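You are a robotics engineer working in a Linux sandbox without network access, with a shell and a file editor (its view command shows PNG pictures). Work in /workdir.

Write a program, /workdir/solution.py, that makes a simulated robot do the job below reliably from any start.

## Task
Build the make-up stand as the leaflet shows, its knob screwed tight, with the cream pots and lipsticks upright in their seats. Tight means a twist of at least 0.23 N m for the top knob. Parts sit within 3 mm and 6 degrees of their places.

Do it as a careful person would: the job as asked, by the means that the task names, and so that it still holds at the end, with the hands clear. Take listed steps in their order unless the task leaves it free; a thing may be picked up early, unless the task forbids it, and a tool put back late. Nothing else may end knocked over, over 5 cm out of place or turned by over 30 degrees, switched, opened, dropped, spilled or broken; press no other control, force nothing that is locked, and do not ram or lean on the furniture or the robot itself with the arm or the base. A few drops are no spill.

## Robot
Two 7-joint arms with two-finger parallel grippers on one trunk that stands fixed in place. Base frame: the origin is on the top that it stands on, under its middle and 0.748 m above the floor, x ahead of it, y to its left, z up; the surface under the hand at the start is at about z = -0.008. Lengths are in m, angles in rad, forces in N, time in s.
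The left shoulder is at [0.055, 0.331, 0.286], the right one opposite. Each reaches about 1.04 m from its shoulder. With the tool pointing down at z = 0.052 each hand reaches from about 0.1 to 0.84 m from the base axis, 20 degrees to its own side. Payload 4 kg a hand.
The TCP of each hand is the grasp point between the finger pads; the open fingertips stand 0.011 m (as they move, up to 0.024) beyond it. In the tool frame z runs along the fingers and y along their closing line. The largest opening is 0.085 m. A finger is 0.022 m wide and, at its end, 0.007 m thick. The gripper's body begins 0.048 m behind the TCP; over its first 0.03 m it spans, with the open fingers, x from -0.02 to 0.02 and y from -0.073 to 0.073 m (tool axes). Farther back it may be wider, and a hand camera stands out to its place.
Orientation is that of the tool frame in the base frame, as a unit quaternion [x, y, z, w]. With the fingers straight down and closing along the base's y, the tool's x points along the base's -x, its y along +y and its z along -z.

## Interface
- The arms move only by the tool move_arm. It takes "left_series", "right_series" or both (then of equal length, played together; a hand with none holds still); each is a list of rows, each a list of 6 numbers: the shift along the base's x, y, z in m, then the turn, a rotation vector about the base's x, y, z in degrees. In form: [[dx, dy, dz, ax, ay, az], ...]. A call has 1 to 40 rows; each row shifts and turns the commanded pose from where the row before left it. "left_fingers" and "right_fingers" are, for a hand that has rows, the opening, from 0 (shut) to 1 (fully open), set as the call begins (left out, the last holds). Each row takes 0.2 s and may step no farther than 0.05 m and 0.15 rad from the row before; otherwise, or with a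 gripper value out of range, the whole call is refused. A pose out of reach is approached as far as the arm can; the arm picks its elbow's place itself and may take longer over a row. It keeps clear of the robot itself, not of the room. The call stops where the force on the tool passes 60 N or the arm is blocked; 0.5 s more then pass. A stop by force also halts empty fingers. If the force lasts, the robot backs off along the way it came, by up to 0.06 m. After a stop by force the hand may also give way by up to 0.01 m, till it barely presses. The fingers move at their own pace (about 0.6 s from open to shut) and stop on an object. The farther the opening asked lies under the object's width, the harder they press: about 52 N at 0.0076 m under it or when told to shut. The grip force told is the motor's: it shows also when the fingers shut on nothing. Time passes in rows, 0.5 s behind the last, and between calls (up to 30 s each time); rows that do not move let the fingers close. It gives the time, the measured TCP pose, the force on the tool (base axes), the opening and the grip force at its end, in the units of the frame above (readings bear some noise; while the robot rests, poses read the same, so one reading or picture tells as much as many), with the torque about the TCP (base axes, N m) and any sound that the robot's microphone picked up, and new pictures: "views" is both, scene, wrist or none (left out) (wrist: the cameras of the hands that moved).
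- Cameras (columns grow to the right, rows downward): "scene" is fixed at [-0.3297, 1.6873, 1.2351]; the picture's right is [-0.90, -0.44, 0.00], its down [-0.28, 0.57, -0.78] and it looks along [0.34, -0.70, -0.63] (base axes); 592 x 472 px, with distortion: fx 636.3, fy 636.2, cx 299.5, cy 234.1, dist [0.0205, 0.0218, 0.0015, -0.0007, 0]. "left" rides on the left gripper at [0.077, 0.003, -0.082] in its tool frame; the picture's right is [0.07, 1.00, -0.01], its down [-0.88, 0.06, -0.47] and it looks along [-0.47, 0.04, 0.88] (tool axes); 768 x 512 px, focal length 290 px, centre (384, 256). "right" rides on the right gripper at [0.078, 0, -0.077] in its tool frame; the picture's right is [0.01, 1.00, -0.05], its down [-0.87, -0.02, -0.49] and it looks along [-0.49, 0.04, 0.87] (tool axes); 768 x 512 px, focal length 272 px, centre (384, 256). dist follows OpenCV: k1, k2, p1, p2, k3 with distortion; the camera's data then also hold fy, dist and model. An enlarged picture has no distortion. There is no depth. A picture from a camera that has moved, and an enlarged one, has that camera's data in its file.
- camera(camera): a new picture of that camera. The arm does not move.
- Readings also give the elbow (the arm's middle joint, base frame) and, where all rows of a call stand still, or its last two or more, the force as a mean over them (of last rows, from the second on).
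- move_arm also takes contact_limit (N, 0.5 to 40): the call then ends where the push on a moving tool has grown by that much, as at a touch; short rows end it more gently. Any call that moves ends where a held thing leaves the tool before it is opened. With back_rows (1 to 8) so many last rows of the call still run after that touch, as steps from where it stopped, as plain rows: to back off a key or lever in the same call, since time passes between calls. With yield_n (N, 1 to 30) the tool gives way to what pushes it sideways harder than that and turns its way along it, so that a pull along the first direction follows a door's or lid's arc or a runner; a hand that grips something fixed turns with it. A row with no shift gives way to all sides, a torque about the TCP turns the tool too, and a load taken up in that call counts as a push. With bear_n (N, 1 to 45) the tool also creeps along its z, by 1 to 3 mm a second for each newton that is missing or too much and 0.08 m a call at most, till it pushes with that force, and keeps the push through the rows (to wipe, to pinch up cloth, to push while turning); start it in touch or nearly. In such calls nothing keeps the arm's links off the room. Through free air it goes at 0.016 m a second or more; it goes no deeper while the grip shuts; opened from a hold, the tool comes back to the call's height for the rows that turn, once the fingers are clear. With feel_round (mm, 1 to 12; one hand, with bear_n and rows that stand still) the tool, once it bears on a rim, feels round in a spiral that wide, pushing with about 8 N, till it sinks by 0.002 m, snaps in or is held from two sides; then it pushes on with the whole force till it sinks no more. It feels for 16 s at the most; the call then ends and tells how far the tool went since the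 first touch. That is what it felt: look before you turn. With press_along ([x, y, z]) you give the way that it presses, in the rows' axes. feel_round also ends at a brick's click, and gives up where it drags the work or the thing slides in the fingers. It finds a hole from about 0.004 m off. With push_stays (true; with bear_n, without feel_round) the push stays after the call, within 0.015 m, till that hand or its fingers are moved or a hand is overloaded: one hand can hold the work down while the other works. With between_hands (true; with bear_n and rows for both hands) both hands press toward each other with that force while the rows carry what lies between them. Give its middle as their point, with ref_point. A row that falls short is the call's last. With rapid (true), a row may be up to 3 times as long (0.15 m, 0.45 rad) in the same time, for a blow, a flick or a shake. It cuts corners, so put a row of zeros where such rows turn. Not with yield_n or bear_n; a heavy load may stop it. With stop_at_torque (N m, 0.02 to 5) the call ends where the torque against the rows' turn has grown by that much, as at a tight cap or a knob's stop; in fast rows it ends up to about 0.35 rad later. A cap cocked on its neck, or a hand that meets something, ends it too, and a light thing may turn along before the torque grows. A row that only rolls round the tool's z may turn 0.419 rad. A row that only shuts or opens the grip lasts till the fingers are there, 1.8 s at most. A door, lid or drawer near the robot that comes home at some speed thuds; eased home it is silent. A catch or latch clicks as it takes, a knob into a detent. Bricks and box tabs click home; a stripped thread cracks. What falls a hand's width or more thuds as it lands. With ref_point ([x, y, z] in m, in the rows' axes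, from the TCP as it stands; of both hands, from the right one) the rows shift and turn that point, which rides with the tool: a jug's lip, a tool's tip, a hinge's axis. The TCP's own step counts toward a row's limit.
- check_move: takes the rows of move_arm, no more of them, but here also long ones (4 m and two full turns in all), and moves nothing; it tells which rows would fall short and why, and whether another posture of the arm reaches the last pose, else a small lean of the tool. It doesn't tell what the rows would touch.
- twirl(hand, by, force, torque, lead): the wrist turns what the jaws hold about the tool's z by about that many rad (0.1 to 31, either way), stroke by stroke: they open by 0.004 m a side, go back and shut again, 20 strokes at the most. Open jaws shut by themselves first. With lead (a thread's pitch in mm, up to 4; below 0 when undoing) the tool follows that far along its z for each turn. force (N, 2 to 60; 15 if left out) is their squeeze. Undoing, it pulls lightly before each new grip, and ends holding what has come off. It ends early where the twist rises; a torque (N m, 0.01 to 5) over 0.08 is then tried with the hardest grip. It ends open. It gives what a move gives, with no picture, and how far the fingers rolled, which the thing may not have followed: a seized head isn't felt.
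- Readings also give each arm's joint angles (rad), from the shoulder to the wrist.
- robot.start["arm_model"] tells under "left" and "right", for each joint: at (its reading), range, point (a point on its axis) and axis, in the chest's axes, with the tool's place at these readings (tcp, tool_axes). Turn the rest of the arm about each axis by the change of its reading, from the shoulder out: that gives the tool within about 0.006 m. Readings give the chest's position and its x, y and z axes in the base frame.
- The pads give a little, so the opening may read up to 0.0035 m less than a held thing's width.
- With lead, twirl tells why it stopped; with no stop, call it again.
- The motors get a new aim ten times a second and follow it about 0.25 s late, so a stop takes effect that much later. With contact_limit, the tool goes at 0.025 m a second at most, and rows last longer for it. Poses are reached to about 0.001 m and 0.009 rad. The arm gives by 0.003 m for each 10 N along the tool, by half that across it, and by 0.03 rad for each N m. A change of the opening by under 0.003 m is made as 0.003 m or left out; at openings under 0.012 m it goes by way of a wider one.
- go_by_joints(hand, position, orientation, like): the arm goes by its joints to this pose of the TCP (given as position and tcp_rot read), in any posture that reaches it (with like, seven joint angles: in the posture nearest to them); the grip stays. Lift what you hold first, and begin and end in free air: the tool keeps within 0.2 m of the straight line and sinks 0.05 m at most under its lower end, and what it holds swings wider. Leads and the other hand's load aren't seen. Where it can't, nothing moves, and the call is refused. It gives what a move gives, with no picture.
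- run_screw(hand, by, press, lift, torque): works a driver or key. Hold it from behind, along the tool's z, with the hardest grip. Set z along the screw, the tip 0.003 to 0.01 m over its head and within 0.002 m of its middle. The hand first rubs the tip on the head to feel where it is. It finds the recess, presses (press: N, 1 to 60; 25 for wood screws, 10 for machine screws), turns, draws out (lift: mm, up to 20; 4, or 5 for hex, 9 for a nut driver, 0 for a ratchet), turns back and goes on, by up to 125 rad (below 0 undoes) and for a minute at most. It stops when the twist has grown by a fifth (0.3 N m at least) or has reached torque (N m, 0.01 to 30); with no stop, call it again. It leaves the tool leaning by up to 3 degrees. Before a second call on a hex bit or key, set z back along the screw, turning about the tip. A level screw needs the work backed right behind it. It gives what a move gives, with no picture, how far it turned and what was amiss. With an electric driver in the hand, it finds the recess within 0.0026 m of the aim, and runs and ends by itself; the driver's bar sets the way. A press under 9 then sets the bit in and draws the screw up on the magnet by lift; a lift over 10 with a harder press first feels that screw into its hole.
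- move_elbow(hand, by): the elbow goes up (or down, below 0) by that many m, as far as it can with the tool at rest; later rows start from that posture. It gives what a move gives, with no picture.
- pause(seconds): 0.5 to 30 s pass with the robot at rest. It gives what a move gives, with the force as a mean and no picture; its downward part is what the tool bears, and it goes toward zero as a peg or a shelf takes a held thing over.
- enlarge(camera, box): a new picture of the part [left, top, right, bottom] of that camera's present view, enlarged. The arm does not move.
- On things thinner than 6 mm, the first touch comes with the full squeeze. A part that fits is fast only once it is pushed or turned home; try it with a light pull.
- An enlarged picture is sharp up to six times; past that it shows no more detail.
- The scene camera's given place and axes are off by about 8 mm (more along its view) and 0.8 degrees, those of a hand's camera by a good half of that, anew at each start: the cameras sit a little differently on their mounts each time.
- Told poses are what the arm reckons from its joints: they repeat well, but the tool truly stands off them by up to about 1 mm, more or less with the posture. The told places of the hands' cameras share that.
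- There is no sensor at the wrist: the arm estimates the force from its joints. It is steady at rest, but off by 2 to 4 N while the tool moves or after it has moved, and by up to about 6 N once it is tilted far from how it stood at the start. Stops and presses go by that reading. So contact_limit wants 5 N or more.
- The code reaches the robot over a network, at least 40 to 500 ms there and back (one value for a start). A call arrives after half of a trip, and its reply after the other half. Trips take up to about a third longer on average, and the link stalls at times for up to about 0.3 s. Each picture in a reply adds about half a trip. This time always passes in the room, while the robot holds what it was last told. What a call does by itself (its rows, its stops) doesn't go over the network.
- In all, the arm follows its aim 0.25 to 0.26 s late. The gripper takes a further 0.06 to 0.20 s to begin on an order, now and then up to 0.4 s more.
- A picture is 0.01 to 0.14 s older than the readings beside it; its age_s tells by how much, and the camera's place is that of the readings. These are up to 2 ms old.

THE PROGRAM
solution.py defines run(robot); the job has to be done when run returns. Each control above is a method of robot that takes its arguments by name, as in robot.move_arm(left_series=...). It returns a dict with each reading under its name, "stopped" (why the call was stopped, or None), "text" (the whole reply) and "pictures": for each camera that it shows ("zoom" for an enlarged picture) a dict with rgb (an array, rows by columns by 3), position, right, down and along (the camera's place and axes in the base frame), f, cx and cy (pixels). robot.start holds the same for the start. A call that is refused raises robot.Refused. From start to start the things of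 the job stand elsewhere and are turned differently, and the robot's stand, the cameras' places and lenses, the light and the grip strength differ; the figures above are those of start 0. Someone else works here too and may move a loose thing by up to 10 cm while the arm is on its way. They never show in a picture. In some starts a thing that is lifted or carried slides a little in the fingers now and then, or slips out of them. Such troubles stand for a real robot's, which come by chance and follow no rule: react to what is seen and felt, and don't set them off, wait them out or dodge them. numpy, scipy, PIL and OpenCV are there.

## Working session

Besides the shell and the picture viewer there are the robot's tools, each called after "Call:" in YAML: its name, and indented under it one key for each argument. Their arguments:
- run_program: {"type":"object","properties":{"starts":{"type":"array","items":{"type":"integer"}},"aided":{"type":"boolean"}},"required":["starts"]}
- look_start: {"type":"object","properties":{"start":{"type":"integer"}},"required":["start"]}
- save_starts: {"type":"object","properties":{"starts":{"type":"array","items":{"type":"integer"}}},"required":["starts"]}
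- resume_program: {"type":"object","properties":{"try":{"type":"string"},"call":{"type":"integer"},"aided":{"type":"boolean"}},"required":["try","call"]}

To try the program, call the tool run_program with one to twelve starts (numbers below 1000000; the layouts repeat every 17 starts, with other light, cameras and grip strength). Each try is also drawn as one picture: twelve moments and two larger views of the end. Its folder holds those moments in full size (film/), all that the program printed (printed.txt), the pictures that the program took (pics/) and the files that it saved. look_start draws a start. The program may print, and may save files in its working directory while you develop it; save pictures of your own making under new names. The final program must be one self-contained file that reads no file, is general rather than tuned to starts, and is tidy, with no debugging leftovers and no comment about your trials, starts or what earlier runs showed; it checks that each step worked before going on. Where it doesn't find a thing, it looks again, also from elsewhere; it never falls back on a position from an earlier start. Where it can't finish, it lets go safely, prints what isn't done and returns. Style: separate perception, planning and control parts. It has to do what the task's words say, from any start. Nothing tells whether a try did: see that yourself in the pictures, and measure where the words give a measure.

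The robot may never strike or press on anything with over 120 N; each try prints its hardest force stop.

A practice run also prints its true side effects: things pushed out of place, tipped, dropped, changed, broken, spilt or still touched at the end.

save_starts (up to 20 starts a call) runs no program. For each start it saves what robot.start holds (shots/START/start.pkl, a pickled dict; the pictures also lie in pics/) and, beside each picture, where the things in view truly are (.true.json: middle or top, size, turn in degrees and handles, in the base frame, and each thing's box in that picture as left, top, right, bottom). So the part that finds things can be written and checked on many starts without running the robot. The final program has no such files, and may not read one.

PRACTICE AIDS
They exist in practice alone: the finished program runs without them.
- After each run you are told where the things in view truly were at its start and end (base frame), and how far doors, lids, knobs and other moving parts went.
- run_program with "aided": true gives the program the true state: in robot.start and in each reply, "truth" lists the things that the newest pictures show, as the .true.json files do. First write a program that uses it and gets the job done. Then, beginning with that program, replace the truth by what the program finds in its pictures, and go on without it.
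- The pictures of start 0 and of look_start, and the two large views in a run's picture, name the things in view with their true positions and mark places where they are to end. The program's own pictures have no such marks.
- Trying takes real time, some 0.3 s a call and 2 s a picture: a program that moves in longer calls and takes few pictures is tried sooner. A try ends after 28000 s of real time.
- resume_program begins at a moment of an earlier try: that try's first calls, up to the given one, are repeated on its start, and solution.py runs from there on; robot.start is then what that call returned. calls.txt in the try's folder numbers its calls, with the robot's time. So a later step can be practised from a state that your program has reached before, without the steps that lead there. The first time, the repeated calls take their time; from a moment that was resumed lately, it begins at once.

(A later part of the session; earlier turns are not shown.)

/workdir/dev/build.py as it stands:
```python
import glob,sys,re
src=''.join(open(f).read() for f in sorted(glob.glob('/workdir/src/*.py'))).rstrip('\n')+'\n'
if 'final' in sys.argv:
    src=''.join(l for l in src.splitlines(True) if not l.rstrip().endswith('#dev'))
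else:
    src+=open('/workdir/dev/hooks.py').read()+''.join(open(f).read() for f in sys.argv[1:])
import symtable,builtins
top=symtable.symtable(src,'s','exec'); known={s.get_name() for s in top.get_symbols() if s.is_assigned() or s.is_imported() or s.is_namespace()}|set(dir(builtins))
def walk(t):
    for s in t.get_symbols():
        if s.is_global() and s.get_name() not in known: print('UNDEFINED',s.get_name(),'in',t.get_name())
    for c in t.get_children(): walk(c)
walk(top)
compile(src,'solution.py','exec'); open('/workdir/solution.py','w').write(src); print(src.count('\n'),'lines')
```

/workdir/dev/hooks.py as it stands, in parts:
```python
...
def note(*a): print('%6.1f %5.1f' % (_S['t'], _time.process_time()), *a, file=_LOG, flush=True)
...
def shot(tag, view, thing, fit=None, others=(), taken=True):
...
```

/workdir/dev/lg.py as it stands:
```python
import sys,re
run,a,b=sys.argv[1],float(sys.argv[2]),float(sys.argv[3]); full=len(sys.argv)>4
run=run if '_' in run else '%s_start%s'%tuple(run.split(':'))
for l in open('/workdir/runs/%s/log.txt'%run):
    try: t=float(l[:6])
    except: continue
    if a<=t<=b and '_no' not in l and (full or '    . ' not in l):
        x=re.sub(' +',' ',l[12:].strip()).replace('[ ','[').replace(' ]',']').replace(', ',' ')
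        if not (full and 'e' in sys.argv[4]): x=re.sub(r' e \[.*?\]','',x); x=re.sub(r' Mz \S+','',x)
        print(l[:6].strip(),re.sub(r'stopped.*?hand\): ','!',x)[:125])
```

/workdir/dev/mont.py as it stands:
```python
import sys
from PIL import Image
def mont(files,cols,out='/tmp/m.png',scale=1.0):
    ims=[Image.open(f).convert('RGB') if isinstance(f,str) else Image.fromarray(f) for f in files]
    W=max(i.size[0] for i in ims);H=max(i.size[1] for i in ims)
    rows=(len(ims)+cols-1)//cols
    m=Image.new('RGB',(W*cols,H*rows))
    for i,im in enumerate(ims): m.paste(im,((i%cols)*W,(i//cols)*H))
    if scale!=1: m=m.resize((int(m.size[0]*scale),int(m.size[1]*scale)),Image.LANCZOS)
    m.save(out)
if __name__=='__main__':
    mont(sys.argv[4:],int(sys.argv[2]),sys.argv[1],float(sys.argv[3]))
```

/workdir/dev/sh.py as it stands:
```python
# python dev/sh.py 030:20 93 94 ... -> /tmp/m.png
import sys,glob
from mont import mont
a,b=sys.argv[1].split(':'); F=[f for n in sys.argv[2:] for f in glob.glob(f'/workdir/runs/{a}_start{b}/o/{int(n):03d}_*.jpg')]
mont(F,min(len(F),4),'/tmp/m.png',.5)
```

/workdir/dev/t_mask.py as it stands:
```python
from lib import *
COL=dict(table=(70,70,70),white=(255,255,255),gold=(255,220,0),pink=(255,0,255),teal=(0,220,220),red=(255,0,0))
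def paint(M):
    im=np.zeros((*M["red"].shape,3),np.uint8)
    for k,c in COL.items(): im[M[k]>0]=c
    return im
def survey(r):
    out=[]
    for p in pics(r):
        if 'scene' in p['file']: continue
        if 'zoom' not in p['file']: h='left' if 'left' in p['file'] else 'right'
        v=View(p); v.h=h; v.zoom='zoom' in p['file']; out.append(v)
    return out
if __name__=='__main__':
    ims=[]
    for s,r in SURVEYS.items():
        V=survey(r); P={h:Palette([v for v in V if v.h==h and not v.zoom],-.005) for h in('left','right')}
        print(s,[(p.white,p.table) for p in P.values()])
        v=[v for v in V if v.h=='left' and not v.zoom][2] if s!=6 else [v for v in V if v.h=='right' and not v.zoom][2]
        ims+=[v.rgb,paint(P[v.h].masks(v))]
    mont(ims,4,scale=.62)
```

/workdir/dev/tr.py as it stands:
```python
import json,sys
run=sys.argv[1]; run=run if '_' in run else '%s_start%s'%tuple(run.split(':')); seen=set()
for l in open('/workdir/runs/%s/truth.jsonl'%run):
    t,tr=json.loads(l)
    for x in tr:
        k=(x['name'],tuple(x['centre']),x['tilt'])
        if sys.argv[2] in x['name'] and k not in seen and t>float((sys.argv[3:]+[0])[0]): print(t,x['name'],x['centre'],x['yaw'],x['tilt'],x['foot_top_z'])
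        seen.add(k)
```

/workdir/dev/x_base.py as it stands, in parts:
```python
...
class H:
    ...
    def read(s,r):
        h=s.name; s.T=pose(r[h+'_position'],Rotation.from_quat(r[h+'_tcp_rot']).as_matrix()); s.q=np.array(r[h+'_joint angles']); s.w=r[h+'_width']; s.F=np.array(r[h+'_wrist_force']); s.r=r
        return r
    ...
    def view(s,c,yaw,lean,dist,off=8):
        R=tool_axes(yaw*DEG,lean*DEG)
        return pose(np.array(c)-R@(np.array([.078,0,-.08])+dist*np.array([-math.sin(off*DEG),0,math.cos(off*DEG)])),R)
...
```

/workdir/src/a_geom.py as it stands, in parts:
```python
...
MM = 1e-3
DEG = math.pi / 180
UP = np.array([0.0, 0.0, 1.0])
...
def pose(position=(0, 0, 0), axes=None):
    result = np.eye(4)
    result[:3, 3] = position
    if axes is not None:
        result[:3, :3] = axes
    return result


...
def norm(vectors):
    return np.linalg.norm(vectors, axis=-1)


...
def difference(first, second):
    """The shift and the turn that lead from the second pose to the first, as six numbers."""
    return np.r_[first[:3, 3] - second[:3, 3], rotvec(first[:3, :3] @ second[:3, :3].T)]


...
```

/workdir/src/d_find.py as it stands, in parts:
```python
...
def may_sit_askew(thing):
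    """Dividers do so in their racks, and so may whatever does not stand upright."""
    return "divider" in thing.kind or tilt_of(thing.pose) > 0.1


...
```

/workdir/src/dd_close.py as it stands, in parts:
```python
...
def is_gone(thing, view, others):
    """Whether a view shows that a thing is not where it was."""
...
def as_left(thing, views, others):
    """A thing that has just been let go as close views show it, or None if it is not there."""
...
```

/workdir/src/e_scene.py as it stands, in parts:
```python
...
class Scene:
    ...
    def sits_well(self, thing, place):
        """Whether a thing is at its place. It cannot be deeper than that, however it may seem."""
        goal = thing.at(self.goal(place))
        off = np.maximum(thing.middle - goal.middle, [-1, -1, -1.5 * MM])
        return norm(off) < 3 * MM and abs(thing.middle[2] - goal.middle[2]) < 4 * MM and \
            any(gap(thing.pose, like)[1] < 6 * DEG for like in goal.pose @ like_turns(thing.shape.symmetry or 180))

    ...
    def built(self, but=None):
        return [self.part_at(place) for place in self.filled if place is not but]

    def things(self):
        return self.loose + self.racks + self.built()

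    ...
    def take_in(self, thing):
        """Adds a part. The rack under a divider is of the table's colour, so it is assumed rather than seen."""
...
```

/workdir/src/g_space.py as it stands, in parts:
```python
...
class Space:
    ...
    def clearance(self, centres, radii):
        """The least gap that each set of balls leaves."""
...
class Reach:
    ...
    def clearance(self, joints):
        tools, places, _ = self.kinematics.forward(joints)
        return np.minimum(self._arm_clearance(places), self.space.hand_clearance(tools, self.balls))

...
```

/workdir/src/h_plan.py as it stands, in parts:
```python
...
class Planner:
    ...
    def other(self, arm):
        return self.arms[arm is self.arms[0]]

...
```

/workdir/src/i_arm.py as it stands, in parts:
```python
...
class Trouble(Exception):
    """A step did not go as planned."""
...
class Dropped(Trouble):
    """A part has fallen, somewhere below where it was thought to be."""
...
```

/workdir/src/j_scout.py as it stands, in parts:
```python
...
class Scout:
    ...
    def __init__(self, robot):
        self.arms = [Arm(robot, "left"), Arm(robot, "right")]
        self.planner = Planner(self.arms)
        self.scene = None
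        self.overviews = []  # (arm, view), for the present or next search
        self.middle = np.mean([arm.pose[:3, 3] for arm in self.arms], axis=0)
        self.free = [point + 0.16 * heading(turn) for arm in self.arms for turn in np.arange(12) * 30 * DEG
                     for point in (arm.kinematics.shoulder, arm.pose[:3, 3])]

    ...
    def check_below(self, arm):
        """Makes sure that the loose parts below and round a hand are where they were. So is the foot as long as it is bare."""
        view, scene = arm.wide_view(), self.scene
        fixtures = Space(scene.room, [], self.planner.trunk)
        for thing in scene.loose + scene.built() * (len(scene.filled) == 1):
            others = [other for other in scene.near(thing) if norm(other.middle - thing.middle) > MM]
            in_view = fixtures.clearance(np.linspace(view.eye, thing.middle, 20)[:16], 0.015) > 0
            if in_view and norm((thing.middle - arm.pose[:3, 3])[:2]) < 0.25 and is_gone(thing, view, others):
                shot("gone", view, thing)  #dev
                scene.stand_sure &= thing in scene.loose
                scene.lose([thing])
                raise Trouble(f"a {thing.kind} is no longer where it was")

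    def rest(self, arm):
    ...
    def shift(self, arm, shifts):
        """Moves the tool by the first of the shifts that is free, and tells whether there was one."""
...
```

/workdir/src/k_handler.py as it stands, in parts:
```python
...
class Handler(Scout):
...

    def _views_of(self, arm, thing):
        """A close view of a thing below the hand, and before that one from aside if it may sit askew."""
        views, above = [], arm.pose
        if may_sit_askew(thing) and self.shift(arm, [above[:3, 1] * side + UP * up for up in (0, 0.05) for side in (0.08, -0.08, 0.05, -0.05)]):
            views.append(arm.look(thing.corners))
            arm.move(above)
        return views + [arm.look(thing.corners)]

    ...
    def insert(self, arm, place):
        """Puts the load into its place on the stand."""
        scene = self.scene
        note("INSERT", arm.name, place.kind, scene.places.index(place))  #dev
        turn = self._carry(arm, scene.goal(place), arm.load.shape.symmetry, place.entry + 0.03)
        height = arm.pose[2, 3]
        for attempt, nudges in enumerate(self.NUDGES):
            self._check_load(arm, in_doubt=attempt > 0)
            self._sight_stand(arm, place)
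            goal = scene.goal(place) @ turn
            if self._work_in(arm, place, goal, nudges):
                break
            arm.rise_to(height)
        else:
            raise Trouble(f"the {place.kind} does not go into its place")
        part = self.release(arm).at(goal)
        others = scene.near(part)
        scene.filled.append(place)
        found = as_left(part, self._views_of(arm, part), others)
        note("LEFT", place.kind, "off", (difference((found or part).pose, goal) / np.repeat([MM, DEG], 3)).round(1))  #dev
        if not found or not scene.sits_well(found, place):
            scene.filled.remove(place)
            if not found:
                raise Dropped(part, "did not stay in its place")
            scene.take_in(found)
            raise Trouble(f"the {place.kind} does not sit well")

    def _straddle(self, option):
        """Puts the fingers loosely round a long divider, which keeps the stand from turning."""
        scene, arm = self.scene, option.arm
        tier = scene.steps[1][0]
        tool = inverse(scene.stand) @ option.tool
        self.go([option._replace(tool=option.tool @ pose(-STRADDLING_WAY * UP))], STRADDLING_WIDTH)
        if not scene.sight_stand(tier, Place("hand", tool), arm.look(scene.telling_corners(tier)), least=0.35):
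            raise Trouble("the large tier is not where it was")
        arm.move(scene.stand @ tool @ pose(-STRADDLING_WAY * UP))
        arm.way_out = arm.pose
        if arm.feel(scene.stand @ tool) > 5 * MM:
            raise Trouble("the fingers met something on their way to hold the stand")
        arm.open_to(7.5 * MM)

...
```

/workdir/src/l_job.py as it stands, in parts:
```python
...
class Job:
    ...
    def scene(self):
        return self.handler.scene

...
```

```bash
cd /workdir && python dev/lg.py 034:44 925 1240 | cut -c1-150 | head -70
```

```text
927.4 FIT 115 find short divider q 0.97 w 0.38 n 410 [-0.2 -0.7 0.5 0.5 -0.8 -0.3]
930.3 FIT 116 find short divider q 0.98 w 0.98 n 221 [-0.3 0. 0.1 -0. 0. 0.1]
937.2 TROUBLE the short divider slipped out of the fingers
947.8 FIT 117 stand small tier q 0.85 w 0.82 n 1257 [-0.5 0. 0.2 -0.1 -0.2 0.1]
947.8 FIT 118 stand post q 0.77 w 0.65 n 117 [0.5 -0.1 -0. -0. -0. -0.2]
947.8 search 0 {'short divider': 1} 0 0
954.3 search 2 {'short divider': 1} 0 6
958.9 search 4 {} 0 0
958.9 found short divider [0.196 -0.079 0.016] yaw 147 tilt 1.2 [np.float64(0.87)]
958.9 PICK left short divider [0.196 -0.079 0.016] cost 1.4 lean 10
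969.9 FIT 119 find short divider q 0.97 w 0.46 n 430 [-1.7 -2.2 -1.5 -8.5 5.8 -0.2]
973.0 FIT 120 find short divider q 0.98 w 0.70 n 236 [-0.3 -0.2 0.1 0. 0. -0.1]
979.5 INSERT left short divider 14
985.8 FIT 121 held short divider q 0.96 w 0.96 n 155 [-0.3 1.2 -0. 0.2 0.1 -0.5]
985.8 FIT 122 stand small tier q 0.81 w 0.78 n 1179 [-0.5 0.1 0. 0.1 -0. 0.4]
992.1 FIT 123 held short divider q 1.00 w 1.00 n 51 [-0. -1. 0. 0.2 0.1 -0.1]
992.1 DOWN short divider 0 0 off [-0.7 -0.8 0.2 0. 0.1 0.]
999.4 FIT 124 left short divider q 0.97 w 0.17 n 434 [-0.3 -0.6 -0.4 0.9 -0. 0.6]
999.4 LEFT short divider off [-0.3 -0.3 -0.4 0.9 -0. 0.6]
999.4 PICK left short divider [0.304 0.387 -0.005] cost 3.2 lean 90
1010.4 TROUBLE a knob is no longer where it was
1010.4 search 0 {'knob': 1} 0 0
1021.5 search 2 {'knob': 1} 0 22
1028.9 search 4 {'knob': 1} 0 55
1035.9 search 6 {} 0 0
1035.9 found knob [0.171 0.188 0.009] yaw 92 tilt 0.1 [np.float64(1.07)]
1035.9 PICK left short divider [0.304 0.387 -0.005] cost 3.3 lean 90
1048.6 TROUBLE a knob is no longer where it was
1048.6 search 0 {'knob': 1} 0 0
1059.3 search 2 {'knob': 1} 0 21
1067.0 search 4 {'knob': 1} 0 51
1074.0 search 6 {} 0 0
1074.0 found knob [0.17 0.188 0.009] yaw -98 tilt 2.7 [np.float64(0.98)]
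1074.0 PICK left short divider [0.304 0.387 -0.005] cost 3.3 lean 90
1087.0 TROUBLE a knob is no longer where it was
1087.0 search 0 {'knob': 1} 0 0
1097.8 search 2 {'knob': 1} 0 22
1105.3 search 4 {'knob': 1} 0 46
1112.0 search 6 {} 0 0
1112.0 found knob [0.171 0.188 0.009] yaw -102 tilt 0.1 [np.float64(1.02)]
1112.0 PICK left short divider [0.304 0.387 -0.005] cost 3.2 lean 90
1124.7 TROUBLE a knob is no longer where it was
1124.7 search 0 {'knob': 1} 0 0
1136.8 search 2 {'knob': 1} 0 13
1141.7 search 4 {} 0 0
1141.7 found knob [0.171 0.188 0.01] yaw -89 tilt 0.1 [np.float64(0.93)]
1141.7 PICK left short divider [0.304 0.387 -0.005] cost 3.7 lean 90
1161.2 FIT 129 find short divider q 0.94 w 0.60 n 490 [-0.8 0.3 -0.1 -0.2 2.2 -179.6]
1161.2 TROUBLE the short divider needs another grip than it seemed to
1161.2 PICK left short divider [0.304 0.387 -0.005] cost 7.0 lean 90
1182.5 FIT 130 find short divider q 0.93 w 0.45 n 306 [0.3 0.2 -0.2 1. 1.8 -0.1]
1185.6 FIT 131 find short divider q 0.95 w 0.67 n 257 [0. -0.2 0. -0. 0. 0.]
1191.8 SET DOWN left short divider [0.472 0.378 0.021]
1209.9 FIT 132 held short divider q 0.95 w 0.72 n 164 [0.5 0.4 -0.5 -0.4 -0.3 0.1]
1209.9 FIT 133 slid short divider q 0.95 w 0.76 n 165 [0.6 0.5 -0.5 -0.5 -0. 0.]
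1214.8 FIT 134 held short divider q 0.92 w 0.65 n 166 [0.3 0.2 0.1 -0.1 -0. 0.]
1232.6 END False
```

```bash
cd /workdir && ls runs/034_start44/o | grep gone; python dev/sh.py 034:44 125 126; cat dev/replay.py | head -50
```

```text
125_gone.jpg
126_gone.jpg
127_gone.jpg
128_gone.jpg
import json
from t_mask import *
class FakeRobot:
    def __init__(s,n): s.start=pickle.load(open('/workdir/shots/%d/start.pkl'%(n%17),'rb'))
def load_scout(run,name='scene'):
    d=pickle.load(open(f'{run}/{name}.pkl','rb')); s=Scout(FakeRobot(int(run.split('start')[1])))
    room=Room(d['level'],s.free); room.tops,room.border=d['tops'],d['border']; sc=s.scene=Scene(room,d['scale'])
    sc.loose=[Thing(k,sc.shapes[k],p) for k,p in d['loose']]; sc.racks=[Thing('rack',sc.shapes['rack'],p) for p in d['racks']]
    sc.filled=[sc.places[i] for i in d['filled']]; sc.stand=d['stand']
    for a in s.arms:
        vars(a).update(d['arms'][a.name]); p=Palette.__new__(Palette); p.cast=np.zeros((3,2)); vars(p).update(a.palette); a.palette=p
    return s
def overviews(run,s,first=0,last=9999):
    fs=[f for f in sorted(glob.glob(run+'/pics/*.png'),key=lambda f:int(os.path.basename(f).split('_')[0])) if first<int(os.path.basename(f).split('_')[0])<last]; out=[]
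    for f,g in zip(fs,fs[1:]):
        if 'zoom' not in f and 'scene' not in f and 'zoom' in g:
            a=s.arms['right' in f]; p,z=load(f),load(g)
            if abs(z['f']/p['f']-768/436)>.02: continue
            a.pose=told_camera(p)@inverse(a.mount); a.width=.014
            for x in (p,z): v=a._view(x); v.file=x['file']; out.append(v)
    return out
def plot(s,things=None):
    sp=s.planner.space(s.scene); H=sp.maps[...,0]*1e-4-s.scene.room.level
    return cv2.applyColorMap(np.uint8(np.sqrt(np.clip(H/.4,0,1))*255),cv2.COLORMAP_TURBO)[::-1,::-1,::-1][70:680,80:1000].copy()
def load_shot(run,n,name='end'):
    s=load_scout(run,name); d=pickle.load(open(f'{run}/o/{n:03d}.pkl','rb')); K=s.scene.shapes
    for j in glob.glob(run+'/pics/*.json'):
        q=json.load(open(j))
        if 'position' in q and norm(np.array(q['position'])-d['told'][:3,3])<2e-4 and abs(q.get('f',d['f'])-d['f'])<.2: break
    v=View(load(j[:-4]+'png')); v.camera=d['camera']
    a=min(s.arms,key=lambda a:np.abs(d['told']@a.correction-d['camera']).max()); v.masks=a.palette.masks(v)
    v.screens=[Thing(k,hand_shape(round(2*(-y-.0035),5),MM) if k=='hand' else K[k],p) for k,p,y in d['screens']]
    F=sorted(glob.glob(run+'/pics/*.png'),key=lambda f:int(os.path.basename(f).split('_')[0])); w=v.before=View(load(F[F.index(j[:-4]+'png')-1]),a.correction)
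    w.masks=a.palette.masks(w); w.screens=[t.at(w.told@inverse(v.told)@t.pose) for t in v.screens]
    return s,v,Thing(d['thing'][0],K[d['thing'][0]],d['thing'][1]),[Thing(k,K[k],p) for k,p in d['others']],d['fit']
if __name__=='__main__':
    run=sys.argv[1]; s=load_scout(run); V=overviews(run,s); kind=sys.argv[2]
    S=Survey(s.scene.shapes,s.scene.room.level,Counter({kind:9}),[])
    for v in V: S.add(v)
    for q,t in sorted(S.sightings,key=lambda x:tuple(x[1].middle.round(2))): print('%.2f'%q,t.middle,round(tilt_of(t.pose),1))
    print('single',[t.middle for t in S.single])
    mont([x for v in V[1::2][:6] for x in (v.rgb,paint(v.masks))],4,scale=.55)
```

View /tmp/m.png

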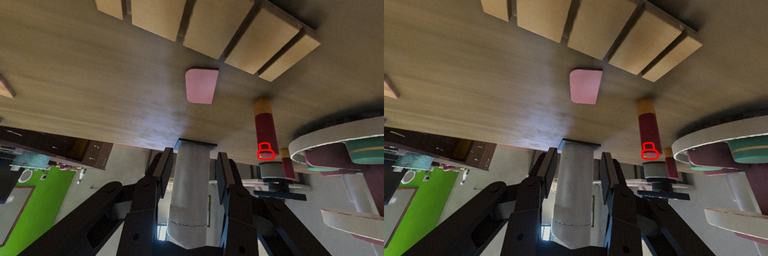

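```bash
cd /workdir && python dev/lg.py 034:47 1205 1285 | cut -c1-130 | head -40; echo; python dev/lg.py 034:48 535 900 | cut -c1-130 | grep -v search | head -70; python dev/tr.py 034:48 pot | head -20
```

```text
1209.3 FIT 145 stand small tier q 0.83 w 0.76 n 1171 [-0. 0.2 0.4 -0.1 -0.2 -0.1]
1209.3 PICK left lipstick [0.109 -0.167 0.031] cost 0.4 lean 10
1216.8 FIT 146 find lipstick q 0.82 w 0.78 n 270 [0.3 0.4 0.1 -0.1 0.1 -1.5]
1218.7 FIT 147 find lipstick q 0.83 w 0.79 n 280 [0. 0.4 0.1 -0.1 0.1 -0.2]
1224.6 INSERT left lipstick 20
1230.0 FORCED DOUBT
1230.0 FIT 148 held lipstick q 0.86 w 0.82 n 213 [-0.3 -0.3 0.1 -0.3 -0.3 -0.1]
1237.6 FIT 149 slid lipstick q 0.90 w 0.77 n 257 [1.1 -1.6 1.1 0.4 -0.2 -0.]
1237.6 FIT 150 held lipstick q 0.86 w 0.82 n 211 [-1.2 0.7 0. -0.3 0.1 -0.]
1237.6 FIT 151 stand small tier q 0.74 w 0.60 n 619 [-0.4 -0.6 -0.5 -0. 0. -0.1]
1242.4 FIT 152 held lipstick q 0.82 w 0.77 n 176 [-0.2 0.2 0. 0.5 0.1 -0.]
1242.4 DOWN lipstick 0 0 off [-0.4 0.5 0.6 0.6 0. -0.]
1245.7 FIT 153 left lipstick q 0.73 w 0.68 n 238 [-0.2 -0.7 3. 1.5 0.1 0.2]
1245.7 LEFT lipstick off [-0.3 0.4 3. 1.5 0.1 0.2]
1245.7 TROUBLE the lipstick does not sit well
1245.7 PICK left lipstick [0.219 0.15 0.031] cost 0.5 lean 20
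1253.4 FIT 154 find lipstick q 0.88 w 0.82 n 318 [0.1 -0.9 0.3 -0. -0.2 -0.9]
1255.3 FIT 155 find lipstick q 0.89 w 0.81 n 327 [-0.1 0.2 0.2 0. -0.1 -1.]
1261.6 INSERT left lipstick 17
1268.9 FIT 156 held lipstick q 0.91 w 0.86 n 243 [0.1 0.3 0.1 0.1 -0.2 0.1]
1268.9 FIT 157 stand small tier q 0.84 w 0.70 n 763 [0.5 0.1 -0. -0. 0. 0.1]
1273.8 FIT 158 held lipstick q 0.96 w 0.91 n 185 [0.1 -0.1 -0. -0. -0.3 0.1]
1273.8 DOWN lipstick 0 0 off [0.4 0.2 -0.1 -0.3 -0.2 -0.1]
1276.9 FIT 159 left lipstick q 0.93 w 0.87 n 273 [-0.7 -0.2 -1.4 0.8 -1.4 0.5]
1276.9 LEFT lipstick off [0.2 0.4 -1.3 0.8 -1.4 0.5]
1276.9 PICK left lipstick [0.16 0.151 0.031] cost 0.7 lean 20

536.1 FIT 057 left pot q 0.99 w 0.97 n 255 [0.8 0.1 0.9 -0. -0. 0.2]
536.1 LEFT pot off [0.8 0.1 0.9 -0. -0. 0.2]
536.1 PICK left pot [0.386 -0.181 0.016] cost 2.1 lean 0
543.8 FIT 058 find pot q 1.00 w 0.99 n 315 [-0.3 0.7 1.2 -0.1 0.2 -0.7]
546.0 FIT 059 find pot q 1.00 w 0.99 n 321 [-0.3 0.1 0.6 -0.1 0.1 0.]
556.2 INSERT left pot 8
563.7 FIT 060 held pot q 0.95 w 0.86 n 19 [-0.2 0.4 -0. -0. -0. -0.]
563.7 FIT 061 stand large tier q 0.68 w 0.54 n 935 [-0. -0. -0.8 0.2 0.2 0.]
568.4 FIT 062 held pot q 0.00 w 0.00 n 0 [0. 0. 0. 0. 0. 0.]
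568.4 FIT 063 slid pot q 0.00 w 0.00 n 0 [-4.9 -3.2 0.9 -10.8 16.8 0.1]
568.4 DOWN pot 0 0 off [-0.4 -0.6 0. -0. -0. 0.3]
571.5 FIT 064 left pot q 0.00 w 0.00 n 0 [0. 0. 0. 0. 0. 0.]
571.5 FIT 065 left pot q 0.13 w 0.13 n 13 [1.1 -5.3 24.1 0.1 -0. 0.]
571.5 LEFT pot off [0. 0. 0. 0. 0. 0.]
571.5 TROUBLE the pot did not stay in its place
580.3 FIT 066 stand large tier q 0.73 w 0.68 n 1593 [-0.3 0.5 0.3 -0.1 -0. -0.]
580.3 FIT 067 stand post q 0.86 w 0.67 n 111 [0.6 -0.6 -0. 0. 0. 0.1]
682.8 found pot [0.209 -0.167 0.059] yaw 79 tilt 176.9 [np.float64(0.68)]
682.8 PICK left pot [0.393 -0.014 0.016] cost 1.8 lean 20
703.2 FIT 068 find pot q 0.98 w 0.96 n 326 [0.4 0.1 0.9 0.2 0.2 -1.5]
705.5 FIT 069 find pot q 0.99 w 0.96 n 327 [-0.1 0.3 0.5 0.1 0.1 -0.7]
716.1 INSERT left pot 9
722.2 FORCED DOUBT
722.2 FIT 070 held pot q 0.98 w 0.96 n 266 [-0.4 -0.2 0.1 0.2 0.3 0.]
729.4 FIT 071 slid pot q 0.96 w 0.79 n 165 [0.6 -1.1 -0. 0.3 0.1 0.]
729.4 FIT 072 held pot q 0.98 w 0.96 n 266 [-1.1 0.9 0.1 -0.1 0.2 0.]
729.4 FIT 073 stand large tier q 0.82 w 0.65 n 545 [-0.3 0.3 -0. 0.1 0.2 -0.7]
733.8 FIT 074 held pot q 1.00 w 1.00 n 185 [0.8 0.4 0.3 0.3 0.3 0.]
733.8 DOWN pot 0 0 off [0.8 -0.3 0.4 0. 0.1 -0.3]
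737.1 FIT 075 left pot q 0.96 w 0.89 n 264 [0.9 -1.1 1. 0. 0. -0.1]
737.1 LEFT pot off [0.9 -1.1 1. 0. 0. -0.1]
737.1 PICK right pot [0.172 -0.402 0.016] cost 2.9 lean 40
752.9 FIT 076 find pot q 1.00 w 1.00 n 325 [0.3 0.1 0.4 0.3 0.2 -0.5]
755.1 FIT 077 find pot q 0.92 w 0.86 n 312 [0. 0. 0.2 0.1 0. -4.5]
765.0 INSERT right pot 7
777.2 FIT 078 held pot q 0.97 w 0.91 n 232 [-0.2 -0.3 0.6 0.1 0.2 -0.]
777.2 FIT 079 stand large tier q 0.89 w 0.72 n 464 [0.6 -0.5 -0.2 0. 0. 0.1]
782.0 FIT 080 held pot q 0.99 w 0.87 n 164 [0.3 0.1 0.7 -0. -0.2 0.]
782.0 DOWN pot 0 0 off [0.3 -0.2 0.3 0.1 0.1 -0.1]
785.2 FIT 081 left pot q 1.00 w 0.99 n 253 [-0.3 0.1 0.7 0.2 0.2 -0.1]
785.2 LEFT pot off [-0.3 0.2 0.7 0.2 0.2 -0.1]
785.2 PICK right pot [0.209 -0.167 0.059] cost 4.5 lean 130
802.7 FIT 082 find pot q 0.46 w 0.37 n 650 [1.4 -0.7 1.2 -0.6 0.1 0.2]
804.5 FIT 083 find pot q 0.27 w 0.20 n 305 [0.4 -0.2 -0.2 -0. 0. 1.4]
804.5 TROUBLE the pot is no longer where it was
3.5 cream pot [0.386, -0.181, 0.016] 66.0 0 [-0.002, 0.033]
3.5 cream pot [0.172, -0.402, 0.016] -89.0 0 [-0.002, 0.033]
3.5 cream pot [0.394, -0.013, 0.016] -26.0 0 [-0.002, 0.033]
577.4 cream pot [0.21, -0.168, 0.036] 90.0 0 [0.019, 0.054]
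798.9 cream pot [0.227, -0.093, 0.036] 91.0 0 [0.019, 0.054]
1683.4 cream pot [0.207, -0.165, 0.036] 87.0 0 [0.019, 0.054]
1683.4 cream pot [0.228, -0.091, 0.036] 88.0 0 [0.019, 0.054]
```

```bash
cd /workdir && python dev/sh.py 034:48 60 61 62 64 66 82; python dev/lg.py 034:47 1300 1400 | cut -c1-130 | grep -v FIT| head -40; echo; python dev/lg.py 034:48 571 683 | cut -c1-130 | grep search | awk 'NR%3==1'; python dev/lg.py 034:48 804 1000 | cut -c1-130 | head -30
```

```text
1306.8 DOWN lipstick 0 0 off [0.1 -1.4 -0.1 -1. 0.4 -0.2]
1310.4 LEFT lipstick off [0.3 -0.6 -0.7 -0.2 0.2 0.2]
1310.4 PICK left lipstick [0.511 0.131 0.031] cost 1.3 lean 20
1329.0 INSERT left lipstick 18
1341.9 DOWN lipstick 0 0 off [-0.3 -0.5 -0.1 -0.1 0.6 -0.2]
1344.9 LEFT lipstick off [-0.3 -0.2 0.1 -0.1 -0.4 -0.5]
1344.9 PICK left lipstick [0.359 -0.04 0.171] cost 0.3 lean 20
1357.5 INSERT left lipstick 20
1362.4 SLID False
1367.8 DOWN lipstick 0 0 off [0.4 0. -0.8 -0.1 0.1 0.2]
1370.8 LEFT lipstick off [1. -0.1 0.5 -0.8 -1. 0.5]
1381.0 END True

580.3 search 0 {'pot': 1} 0 0
592.5 search 6 {'pot': 1} 0 2
621.9 search 12 {'pot': 1} 0 8
660.2 search 18 {'pot': 1} 0 25
804.5 FIT 083 find pot q 0.27 w 0.20 n 305 [0.4 -0.2 -0.2 -0. 0. 1.4]
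804.5 TROUBLE the pot is no longer where it was
804.5 search 0 {'pot': 1} 0 0
811.6 search 2 {'pot': 1} 0 2
815.9 search 4 {'pot': 1} 0 16
837.5 search 6 {'pot': 1} 0 24
843.8 search 8 {'pot': 1} 0 32
862.1 search 10 {'pot': 1} 0 42
871.8 search 12 {'pot': 1} 0 48
885.8 search 14 {'pot': 1} 0 57
893.0 search 16 {'pot': 1} 0 67
903.7 search 18 {'pot': 1} 0 67
923.7 search 20 {} 0 0
923.7 found pot [0.209 -0.167 0.036] yaw -146 tilt 0.1 [np.float64(0.93)]
923.7 PICK right sleeve [0.223 -0.256 0.033] cost 1.9 lean 30
938.1 FIT 084 find sleeve q 0.99 w 0.98 n 268 [-0. -0.1 -0.2 -0.3 0.2 0.5]
941.5 FIT 085 find sleeve q 0.99 w 0.97 n 250 [-0.1 0.2 -0.1 0. 0.1 -0.5]
947.8 INSERT right sleeve 10
953.5 FORCED DOUBT
953.5 FIT 086 held sleeve q 0.96 w 0.92 n 233 [0.3 -0. -0.4 -0.5 0.3 0.3]
982.7 FIT 087 slid sleeve q 1.00 w 1.00 n 179 [0.5 -0.1 -0.8 -0. -0. 0.1]
982.7 FIT 088 held sleeve q 0.97 w 0.91 n 233 [-0.2 -0.4 0.2 -0.3 0.3 0.5]
982.7 FIT 089 stand large tier q 0.75 w 0.63 n 1170 [-0.2 0.2 0.2 -0.1 0.1 -0.]
982.7 FIT 090 stand post q 0.95 w 0.85 n 132 [0.3 0.4 -0. 0. 0. 0.]
991.9 FIT 091 held sleeve q 0.94 w 0.86 n 171 [0.2 0.3 -0.3 -0.5 -0.3 0.2]
991.9 DOWN sleeve 0 0 off [0.6 -0.9 -0.6 -0.6 -0.3 -0.]
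995.3 FIT 092 left sleeve q 0.89 w 0.85 n 235 [0.4 -0.1 0.3 -1.6 0.2 -0.8]
995.3 LEFT sleeve off [0.3 -1.1 0.3 -1.6 0.2 -0.8]
995.3 PICK right small tier [0.481 0.148 0.012] cost 1.4 lean 10
```

View /tmp/m.png

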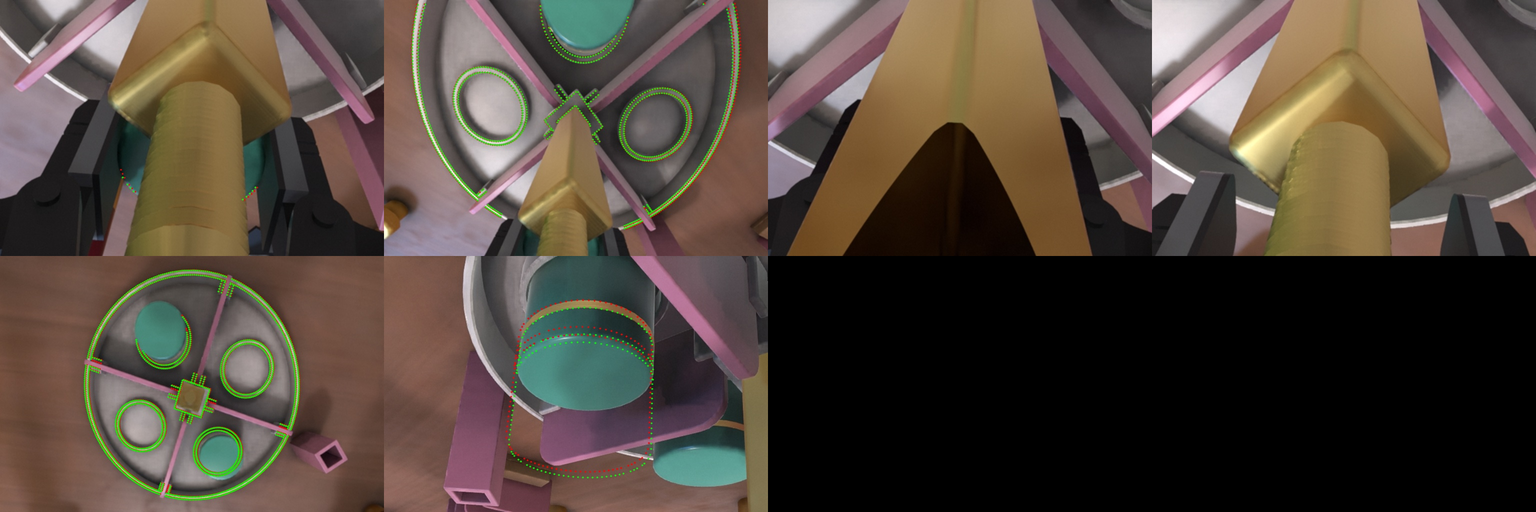

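```bash
cd /workdir && sed -n '/^def may_sit_askew/,/^def discs_in/p' src/d_find.py | head -230; sed -n '/^def packed/,$p' src/b_shapes.py
```

```text
def may_sit_askew(thing):
    """Dividers do so in their racks, and so may whatever does not stand upright."""
    return "divider" in thing.kind or tilt_of(thing.pose) > 0.1


def loose_doubt(thing, shift):
    """How far a part on the table may be from its pose."""
    if may_sit_askew(thing):
        return [shift, shift, 0.004, 0.1, 0.1, 0.1]
    return [shift, shift, 0.0007, 0.004, 0.004, 0.1]


def overlap(first, second):
    """Whether two parts claim the same room, or nearly so if they have the same colour."""
    least = 7 * MM if first.shape.colour == second.shape.colour else 0
    return "rack" not in (first.kind, second.kind) and norm(first.middle - second.middle) < first.shape.bound + second.shape.bound and any(
        one.distance(apply(other.pose, other.shape.core)).min() < least for one, other in ((first, second), (second, first)))


class Survey:
    """Views from above, and the parts that two or more of them agree on.

    wanted tells how many of each kind are sought, and known are the things whose places are sure.
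    """

    def __init__(self, shapes, level, wanted, known):
        self.shapes, self.level, self.wanted, self.known = shapes, level, wanted, known
        self.views, self.hints, self.single, self.strays, self.sightings = [], [], [], [], []

    def add(self, view):
        """Takes hints from a view. If it is enlarged, they are fitted to it, and then to the other views."""
        self.views.append(view)
        sure = self.known + [thing for score, thing in self.sightings if score > 0.9]
        for kind in self.wanted:
            for options in guesses(kind, self.shapes[kind], view, self.level):
                self.hints.append(options[0])
                if view.enlarged and not any(overlap(thing, options[0]) for thing in sure):
                    thing = slide(options, view, (), 4 * MM)
                    fit = Fit(thing, [view], loose_doubt(thing, 0.003), spacing=max(2 * MM, thing.shape.radius / 20))
                    if fit.quality > 0.55:
                        self.single.append(thing.at(fit.pose))
        self._confirm(sure)
        if view.enlarged and sum(self.lacking().values()) <= 2:
            self._try_strays(view)
            self._confirm(sure)

    def _try_strays(self, view):
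        """Takes patches of colour that nothing accounts for as parts that may lie in any way."""
        known = self.known + self.parts(0.7)
        for kind in self.lacking():
            shape = self.shapes[kind]
            _, _, sizes, centres = cv2.connectedComponentsWithStats(np.uint8(evidence(view, shape.colour, known) > 0))
            shares = sizes[:, cv2.CC_STAT_AREA] * (view.pixel_size(np.r_[view.eye[:2], self.level]) / shape.bound) ** 2
            for index in [index for index in np.argsort(-shares) if 0.1 < shares[index] < 6][:4]:
                ray = view.on_level(centres[index], self.level + np.geomspace(0.004, 0.18, 12)[:, None])
                self.strays.append((kind, ray))
        waiting, self.strays = self.strays, []
        for kind, ray in waiting:
            views = self._witnesses(ray[:9])
            if len(views) < 2:
                self.strays.append((kind, ray))
            elif kind in self.lacking():
                thing = Thing(kind, self.shapes[kind], pose())
                thing = tumbled(thing, ray, views, [evidence(each, thing.shape.colour, known) for each in views], self.level)
                for each in (thing, thing.at(thing.pose @ thing.shape.flip)):
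                    self.single.append(each.at(Fit(each, views, [0.01] * 3 + [0.3] * 3, known, 5 * MM).pose))

    def _confirm(self, sure):
        for thing in list(self.single):
            witnesses = self._witnesses(thing.corners[::7], lambda view: colour_share(thing, view, sure) > 0.35)
            if len(witnesses) > 1:
                self.single.remove(thing)
                self.sightings.append(self._appraise(thing, witnesses, sure))

    def _witnesses(self, points, suits=bool):
        """The three sharpest suitable views that show the points, each from another place."""
        chosen, middle = [], points.mean(0)
        for view in sorted(self.views, key=lambda view: view.pixel_size(middle) * norm(view.eye - middle)):
            if len(chosen) < 3 and all(norm(view.eye - other.eye) > 0.04 for other in chosen) and \
                    in_sight(points, view).mean() > 0.8 and suits(view):
                chosen.append(view)
        return chosen

    @staticmethod
    def _appraise(thing, views, others):
        """A score for how well the views show the thing's edges and its colour, and the thing fitted to them.

        Round parts are glossy and get an allowance for the edges that this costs them.
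        """
        spacing = max(1.5 * MM, thing.shape.radius / 25)
        thing = thing.at(Fit(thing, views, loose_doubt(thing, 0.003), others, spacing=spacing).pose)
        fits = [Fit(thing, [view], [0.001] * 3 + [0.003] * 3, others, 1.2 * MM, spacing=spacing) for view in views]
        edges = np.mean(sorted(0.7 * fit.quality + 0.3 * fit.weakest for fit in fits)[-2:])
        colour = min(max(colour_share(thing, view, others) for view in views) / 0.7, 1)
        return edges * colour + 0.1 * (not thing.shape.symmetry) - 0.12 * thing.tipped, thing

    def parts(self, least):
        """The best sightings of what is wanted, down to a least score. One that clearly lies tipped may touch other parts."""
        kept = []
        for score, thing in sorted(self.sightings, key=lambda sighting: -sighting[0]):
            within = 0.012 if thing.tipped and score > 0.7 else np.inf
            if score > least and sum(other.kind == thing.kind for other in kept) < self.wanted[thing.kind] and \
                    not any(norm(thing.middle - other.middle) < within and overlap(thing, other) for other in self.known + kept):
                kept.append(thing)
        return kept

    def lacking(self, least=0.7):
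        return self.wanted - Counter(thing.kind for thing in self.parts(least))

    def open_questions(self):
        """Where parts have been seen only from aside, and where hints of those that lack lie."""
        found, lacking = self.parts(0.7), self.lacking()
        aside = [thing.middle for thing in found if min(norm((view.eye - thing.middle)[:2]) for view in self.views) > 0.17]
        hints = [hint.middle for hint in self.hints if hint.kind in lacking and
                 not any(overlap(hint, thing) for thing in self.known + found)]
        return aside, hints


def discs_in(view, level):
def packed(low, high, radius):
    """Balls, as rows of x, y, z and radius, that cover a box."""
    low, high = np.sort([low, high], axis=0)
    inset = np.minimum(0.8 * radius, (high - low) / 2)
    rows = [np.linspace(a, b, math.ceil((b - a) / (1.2 * radius) - 1e-6) + 1) for a, b in zip(low + inset, high - inset)]
    return np.array([(*centre, radius) for centre in itertools.product(*rows)])


@functools.lru_cache(64)
def hand_balls(width):
    """The hand with its camera and wrist at an opening, as balls in the tool's frame."""
    half, tip = width / 2, finger_reach(width)
    links = 0.062 + 0.33 * half
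    finger = np.vstack([packed((-0.011, half, tip - 0.007), (0.011, half + 0.007, tip), 0.004),
                        packed((-0.011, half, tip - 0.04), (0.011, half + 0.013, tip - 0.006), 0.007),
                        packed((-0.014, half + 0.003, tip - 0.06), (0.014, half + 0.031, tip - 0.037), 0.013),
                        packed((-0.02, 0.022, -0.08), (0.02, links, tip - 0.056), 0.018)])
    return np.vstack([finger, finger * [1, -1, 1, 1],
                      packed((-0.02, -0.022, -0.07), (0.02, 0.022, -0.048), 0.014),
                      packed((-0.02, -0.045, -0.1), (0.02, 0.045, -0.065), 0.025),
                      packed((-0.055, -0.017, -0.119), (-0.031, 0.017, -0.082), 0.015),
                      packed((0.065, -0.021, -0.114), (0.098, 0.021, -0.083), 0.016),
                      packed((0.03, -0.045, -0.163), (0.082, 0.045, -0.12), 0.027),
                      [(0, 0, z, radius) for z, radius in zip(np.linspace(-0.125, -0.31, 6), np.linspace(0.044, 0.06, 6))]])


def thing_balls(thing):
    """Balls that cover a thing."""
    shape = thing.shape
    radius = max(min(*shape.half, shape.height / 2, 0.015), 0.006) * 1.25
    balls = packed((*-shape.half, 0), (*shape.half, shape.height), radius)
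    balls = balls[shape.distance(balls[:, :3]) < radius]
    return np.c_[apply(thing.pose, balls[:, :3]), balls[:, 3]]
```

```bash
cd /workdir && cat > /tmp/e.py <<'E'
import sys; sys.path.insert(0,'/workdir/dev'); from ed import sub
sub('b_shapes',
('''"""The hand with its camera and wrist at an opening, as balls in the tool's frame."""''','''"""The hand at an opening, with its camera, the camera's line of sight and the wrist, as balls in the tool's frame."""'''),
("""                      [(0, 0, z, radius) for z""","""                      np.linspace((0.035, 0, -0.032, 0.006), (0.063, 0, -0.066, 0.008), 4),
                      [(0, 0, z, radius) for z"""))
sub('k_handler',
(("    def _views_of(", "        views, above"),
'''    def _views_of(self, arm, thing, thorough=False):
        """A close view of a thing below the hand, and before that one from aside if it may sit askew."""
'''),
("""        if may_sit_askew(thing) and self.shift(arm, [above[:3, 1] * side + UP * up for up in (0, 0.05) for side in (0.08, -0.08, 0.05, -0.05)]):
""","""        shifts = [above[:3, 1] * side + UP * up for up in (0, 0.05) for side in (0.08, -0.08, 0.05, -0.05)]
        if (thorough or may_sit_askew(thing)) and self.shift(arm, shifts):
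"""),
(("        found = as_left(part,", "    def _straddle("),
'''        for thorough in (False, True):
            found = as_left(part, self._views_of(arm, part, thorough), others)
            note("LEFT", place.kind, "off", (difference((found or part).pose, goal) / np.repeat([MM, DEG], 3)).round(1))  #dev
            if found and scene.sits_well(found, place):
                return
        scene.filled.remove(place)
        if not found:
            raise Dropped(part, "did not stay in its place")
        scene.take_in(found)
        raise Trouble(f"the {place.kind} does not sit well")

'''))
sub('j_scout',
("""        self.middle = np.mean(""","""        self.alarms = []  # where parts have seemed to be gone
        self.middle = np.mean("""),
(("        for thing in scene.loose + scene.built() * (len", "                shot(\"gone\""),
'''        for thing in scene.loose + scene.built() * (len(scene.filled) == 1):
            if norm((thing.middle - arm.pose[:3, 3])[:2]) > 0.25 or any(norm(thing.middle - alarm) < 0.01 for alarm in self.alarms):
                continue
            sight = np.linspace(view.eye, thing.middle, 20)
            others = [other for other in scene.things() if norm(other.middle - thing.middle) > MM and
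                      norm(sight - other.middle).min() < other.shape.bound + thing.shape.bound]
            if fixtures.clearance(sight[:16], 0.015) > 0 and is_gone(thing, view, others):
                self.alarms.append(thing.middle)
'''))
E
python /tmp/e.py && python dev/build.py dev/x_job.py && sed -n '/def check_below/,/def rest/p' src/j_scout.py; python dev/lg.py 034:45 780 1000 | cut -c1-130 | grep -v search | head -40; python dev/tr.py 034:45 small
```

```text
2819 lines
    def check_below(self, arm):
        """Makes sure that the loose parts below and round a hand are where they were. So is the foot as long as it is bare."""
        view, scene = arm.wide_view(), self.scene
        fixtures = Space(scene.room, [], self.planner.trunk)
        for thing in scene.loose + scene.built() * (len(scene.filled) == 1):
            if norm((thing.middle - arm.pose[:3, 3])[:2]) > 0.25 or any(norm(thing.middle - alarm) < 0.01 for alarm in self.alarms):
                continue
            sight = np.linspace(view.eye, thing.middle, 20)
            others = [other for other in scene.things() if norm(other.middle - thing.middle) > MM and
                      norm(sight - other.middle).min() < other.shape.bound + thing.shape.bound]
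            if fixtures.clearance(sight[:16], 0.015) > 0 and is_gone(thing, view, others):
                self.alarms.append(thing.middle)
                shot("gone", view, thing)  #dev
                scene.stand_sure &= thing in scene.loose
                scene.lose([thing])
                raise Trouble(f"a {thing.kind} is no longer where it was")

    def rest(self, arm):
794.0 FIT 091 find small tier q 0.91 w 0.84 n 1159 [-0.1 -0.3 -0.1 0. 0.1 -0.1]
796.5 FIT 092 find small tier q 0.93 w 0.83 n 973 [0.1 -0.1 -0.1 0.1 0.1 -0.1]
803.2 INSERT right small tier 11
805.8 TROUBLE the small tier slipped out of the fingers
815.8 FIT 093 stand large tier q 0.72 w 0.62 n 1300 [0.5 1.8 -0.4 0.1 1. 0.2]
815.8 FIT 094 stand post q 0.96 w 0.92 n 116 [-2.4 -0.5 0. -0. -0. -0.1]
827.1 found small tier [0.547 -0.404 0.007] yaw 171 tilt 0.2 [np.float64(0.9)]
827.1 PICK right small tier [0.547 -0.404 0.006] cost 1.2 lean 10
834.4 FIT 095 find small tier q 0.91 w 0.88 n 1053 [-0. -0.1 -0.3 -0.1 -0.1 0.]
837.1 FIT 096 find small tier q 0.89 w 0.85 n 988 [0.1 0.2 -0.3 -0.1 -0. 0.]
844.1 INSERT right small tier 11
854.1 FORCED DOUBT
854.1 FIT 097 held small tier q 0.92 w 0.89 n 882 [0.3 -0.2 -1.2 0.2 -0.4 -0.]
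856.6 FIT 098 stand large tier q 0.69 w 0.61 n 1130 [0.2 1. -0.3 -0.4 0.8 0.4]
856.6 FIT 099 stand post q 0.99 w 0.96 n 113 [-1.8 -1.8 0. 0. 0. -0.]
865.9 FIT 100 held small tier q 0.95 w 0.93 n 869 [-0. 0. -0.3 -0.1 0.1 -0.]
865.9 DOWN small tier 0 0 off [-0. 0.5 -0.4 -0.1 0.3 -0.]
870.5 FIT 101 left small tier q 0.95 w 0.92 n 1006 [0.1 0.7 -0.5 -0.1 0. 0.]
870.5 LEFT small tier off [0.1 0.6 -0.5 -0.1 0. 0.]
870.5 PICK right short divider [0.308 0.159 0.014] cost 1.2 lean 20
881.3 FIT 102 find short divider q 0.99 w 0.64 n 467 [0. 0.8 -1.4 -0.5 1.7 -0.1]
884.2 FIT 103 find short divider q 0.85 w 0.84 n 200 [0.1 -0.1 0. 0. 0. -0.1]
890.6 INSERT right short divider 12
897.2 FIT 104 held short divider q 1.00 w 1.00 n 84 [-0.2 -0.6 0.1 -0.1 0.1 -0.]
897.2 FIT 105 stand small tier q 0.97 w 0.96 n 1174 [0.2 0.4 -0.2 -0. -0.1 0.]
902.9 FIT 106 held short divider q 0.98 w 0.92 n 62 [0. -0. 0. 0. 0. 0.1]
902.9 DOWN short divider 0 0 off [0.8 0.2 -0.4 0.3 0.1 -0.3]
909.4 FIT 107 left short divider q 0.99 w 0.50 n 468 [0. -0. -0.4 -0.4 0.3 -0.4]
909.4 LEFT short divider off [-0. -0.1 -0.4 -0.4 0.3 -0.4]
909.4 PICK right short divider [0.314 0.228 0.012] cost 1.5 lean 20
921.3 FIT 108 find short divider q 0.96 w 0.33 n 426 [0.4 -2.6 0.3 7.3 -6.8 -1.1]
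924.5 FIT 109 find short divider q 0.92 w 0.91 n 180 [0.7 -0. 0.1 0.1 -0. 0.1]
931.0 INSERT right short divider 14
937.2 FIT 110 held short divider q 1.00 w 1.00 n 97 [-0.3 0. 0. -0. -0.1 0.3]
937.2 FIT 111 stand small tier q 0.96 w 0.93 n 986 [-0.3 -0.1 -0.2 0. 0. 0.2]
943.0 FIT 112 held short divider q 0.91 w 0.35 n 68 [-0. 0.6 0. -0.6 0.3 0.3]
943.0 DOWN short divider 0 0 off [-0.3 0.7 -0.9 -0.7 0.1 0.3]
950.8 FIT 113 left short divider q 0.94 w 0.20 n 410 [-0.3 0.2 -0.2 -0.6 0.7 -0.3]
950.8 LEFT short divider off [-0.5 0. -0.2 -0.6 0.7 -0.3]
950.8 PICK right short divider [0.283 -0.238 0.017] cost 1.3 lean 20
4.2 small tier [0.547, -0.404, 0.007] 80.0 0 [-0.008, 0.021]
877.3 small tier [0.289, -0.036, 0.126] 153.0 0 [0.111, 0.14]
1042.8 small tier [0.288, -0.036, 0.126] 152.0 0 [0.111, 0.14]
1297.9 small tier [0.288, -0.035, 0.126] 149.0 0 [0.111, 0.14]
```

```bash
cd /workdir && python dev/build.py final && python -c "import ast;ast.parse(open('solution.py').read())" && grep -n "#dev\|note(\|shot(\|keep(\|trace(\|open(" solution.py | head; head -30 solution.py
```

```text
2730 lines
"""Builds the make-up stand with a two-armed robot.

Parts of this file: geometry, the kit's shapes, perception, planning, control, and the job itself.
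Lengths are in m and angles in rad. A pose is a 4 x 4 matrix.
"""
import contextlib
import copy
import functools
import itertools
import math
from collections import Counter, namedtuple

import cv2
import numpy as np
from scipy import ndimage
from scipy.optimize import least_squares, linear_sum_assignment
from scipy.spatial.transform import Rotation

# =====================================================================================
# Geometry
# =====================================================================================

MM = 1e-3
DEG = math.pi / 180
UP = np.array([0.0, 0.0, 1.0])


def rot(vector):
    """Rotation matrices of rotation vectors."""
    return Rotation.from_rotvec(vector).as_matrix()
```

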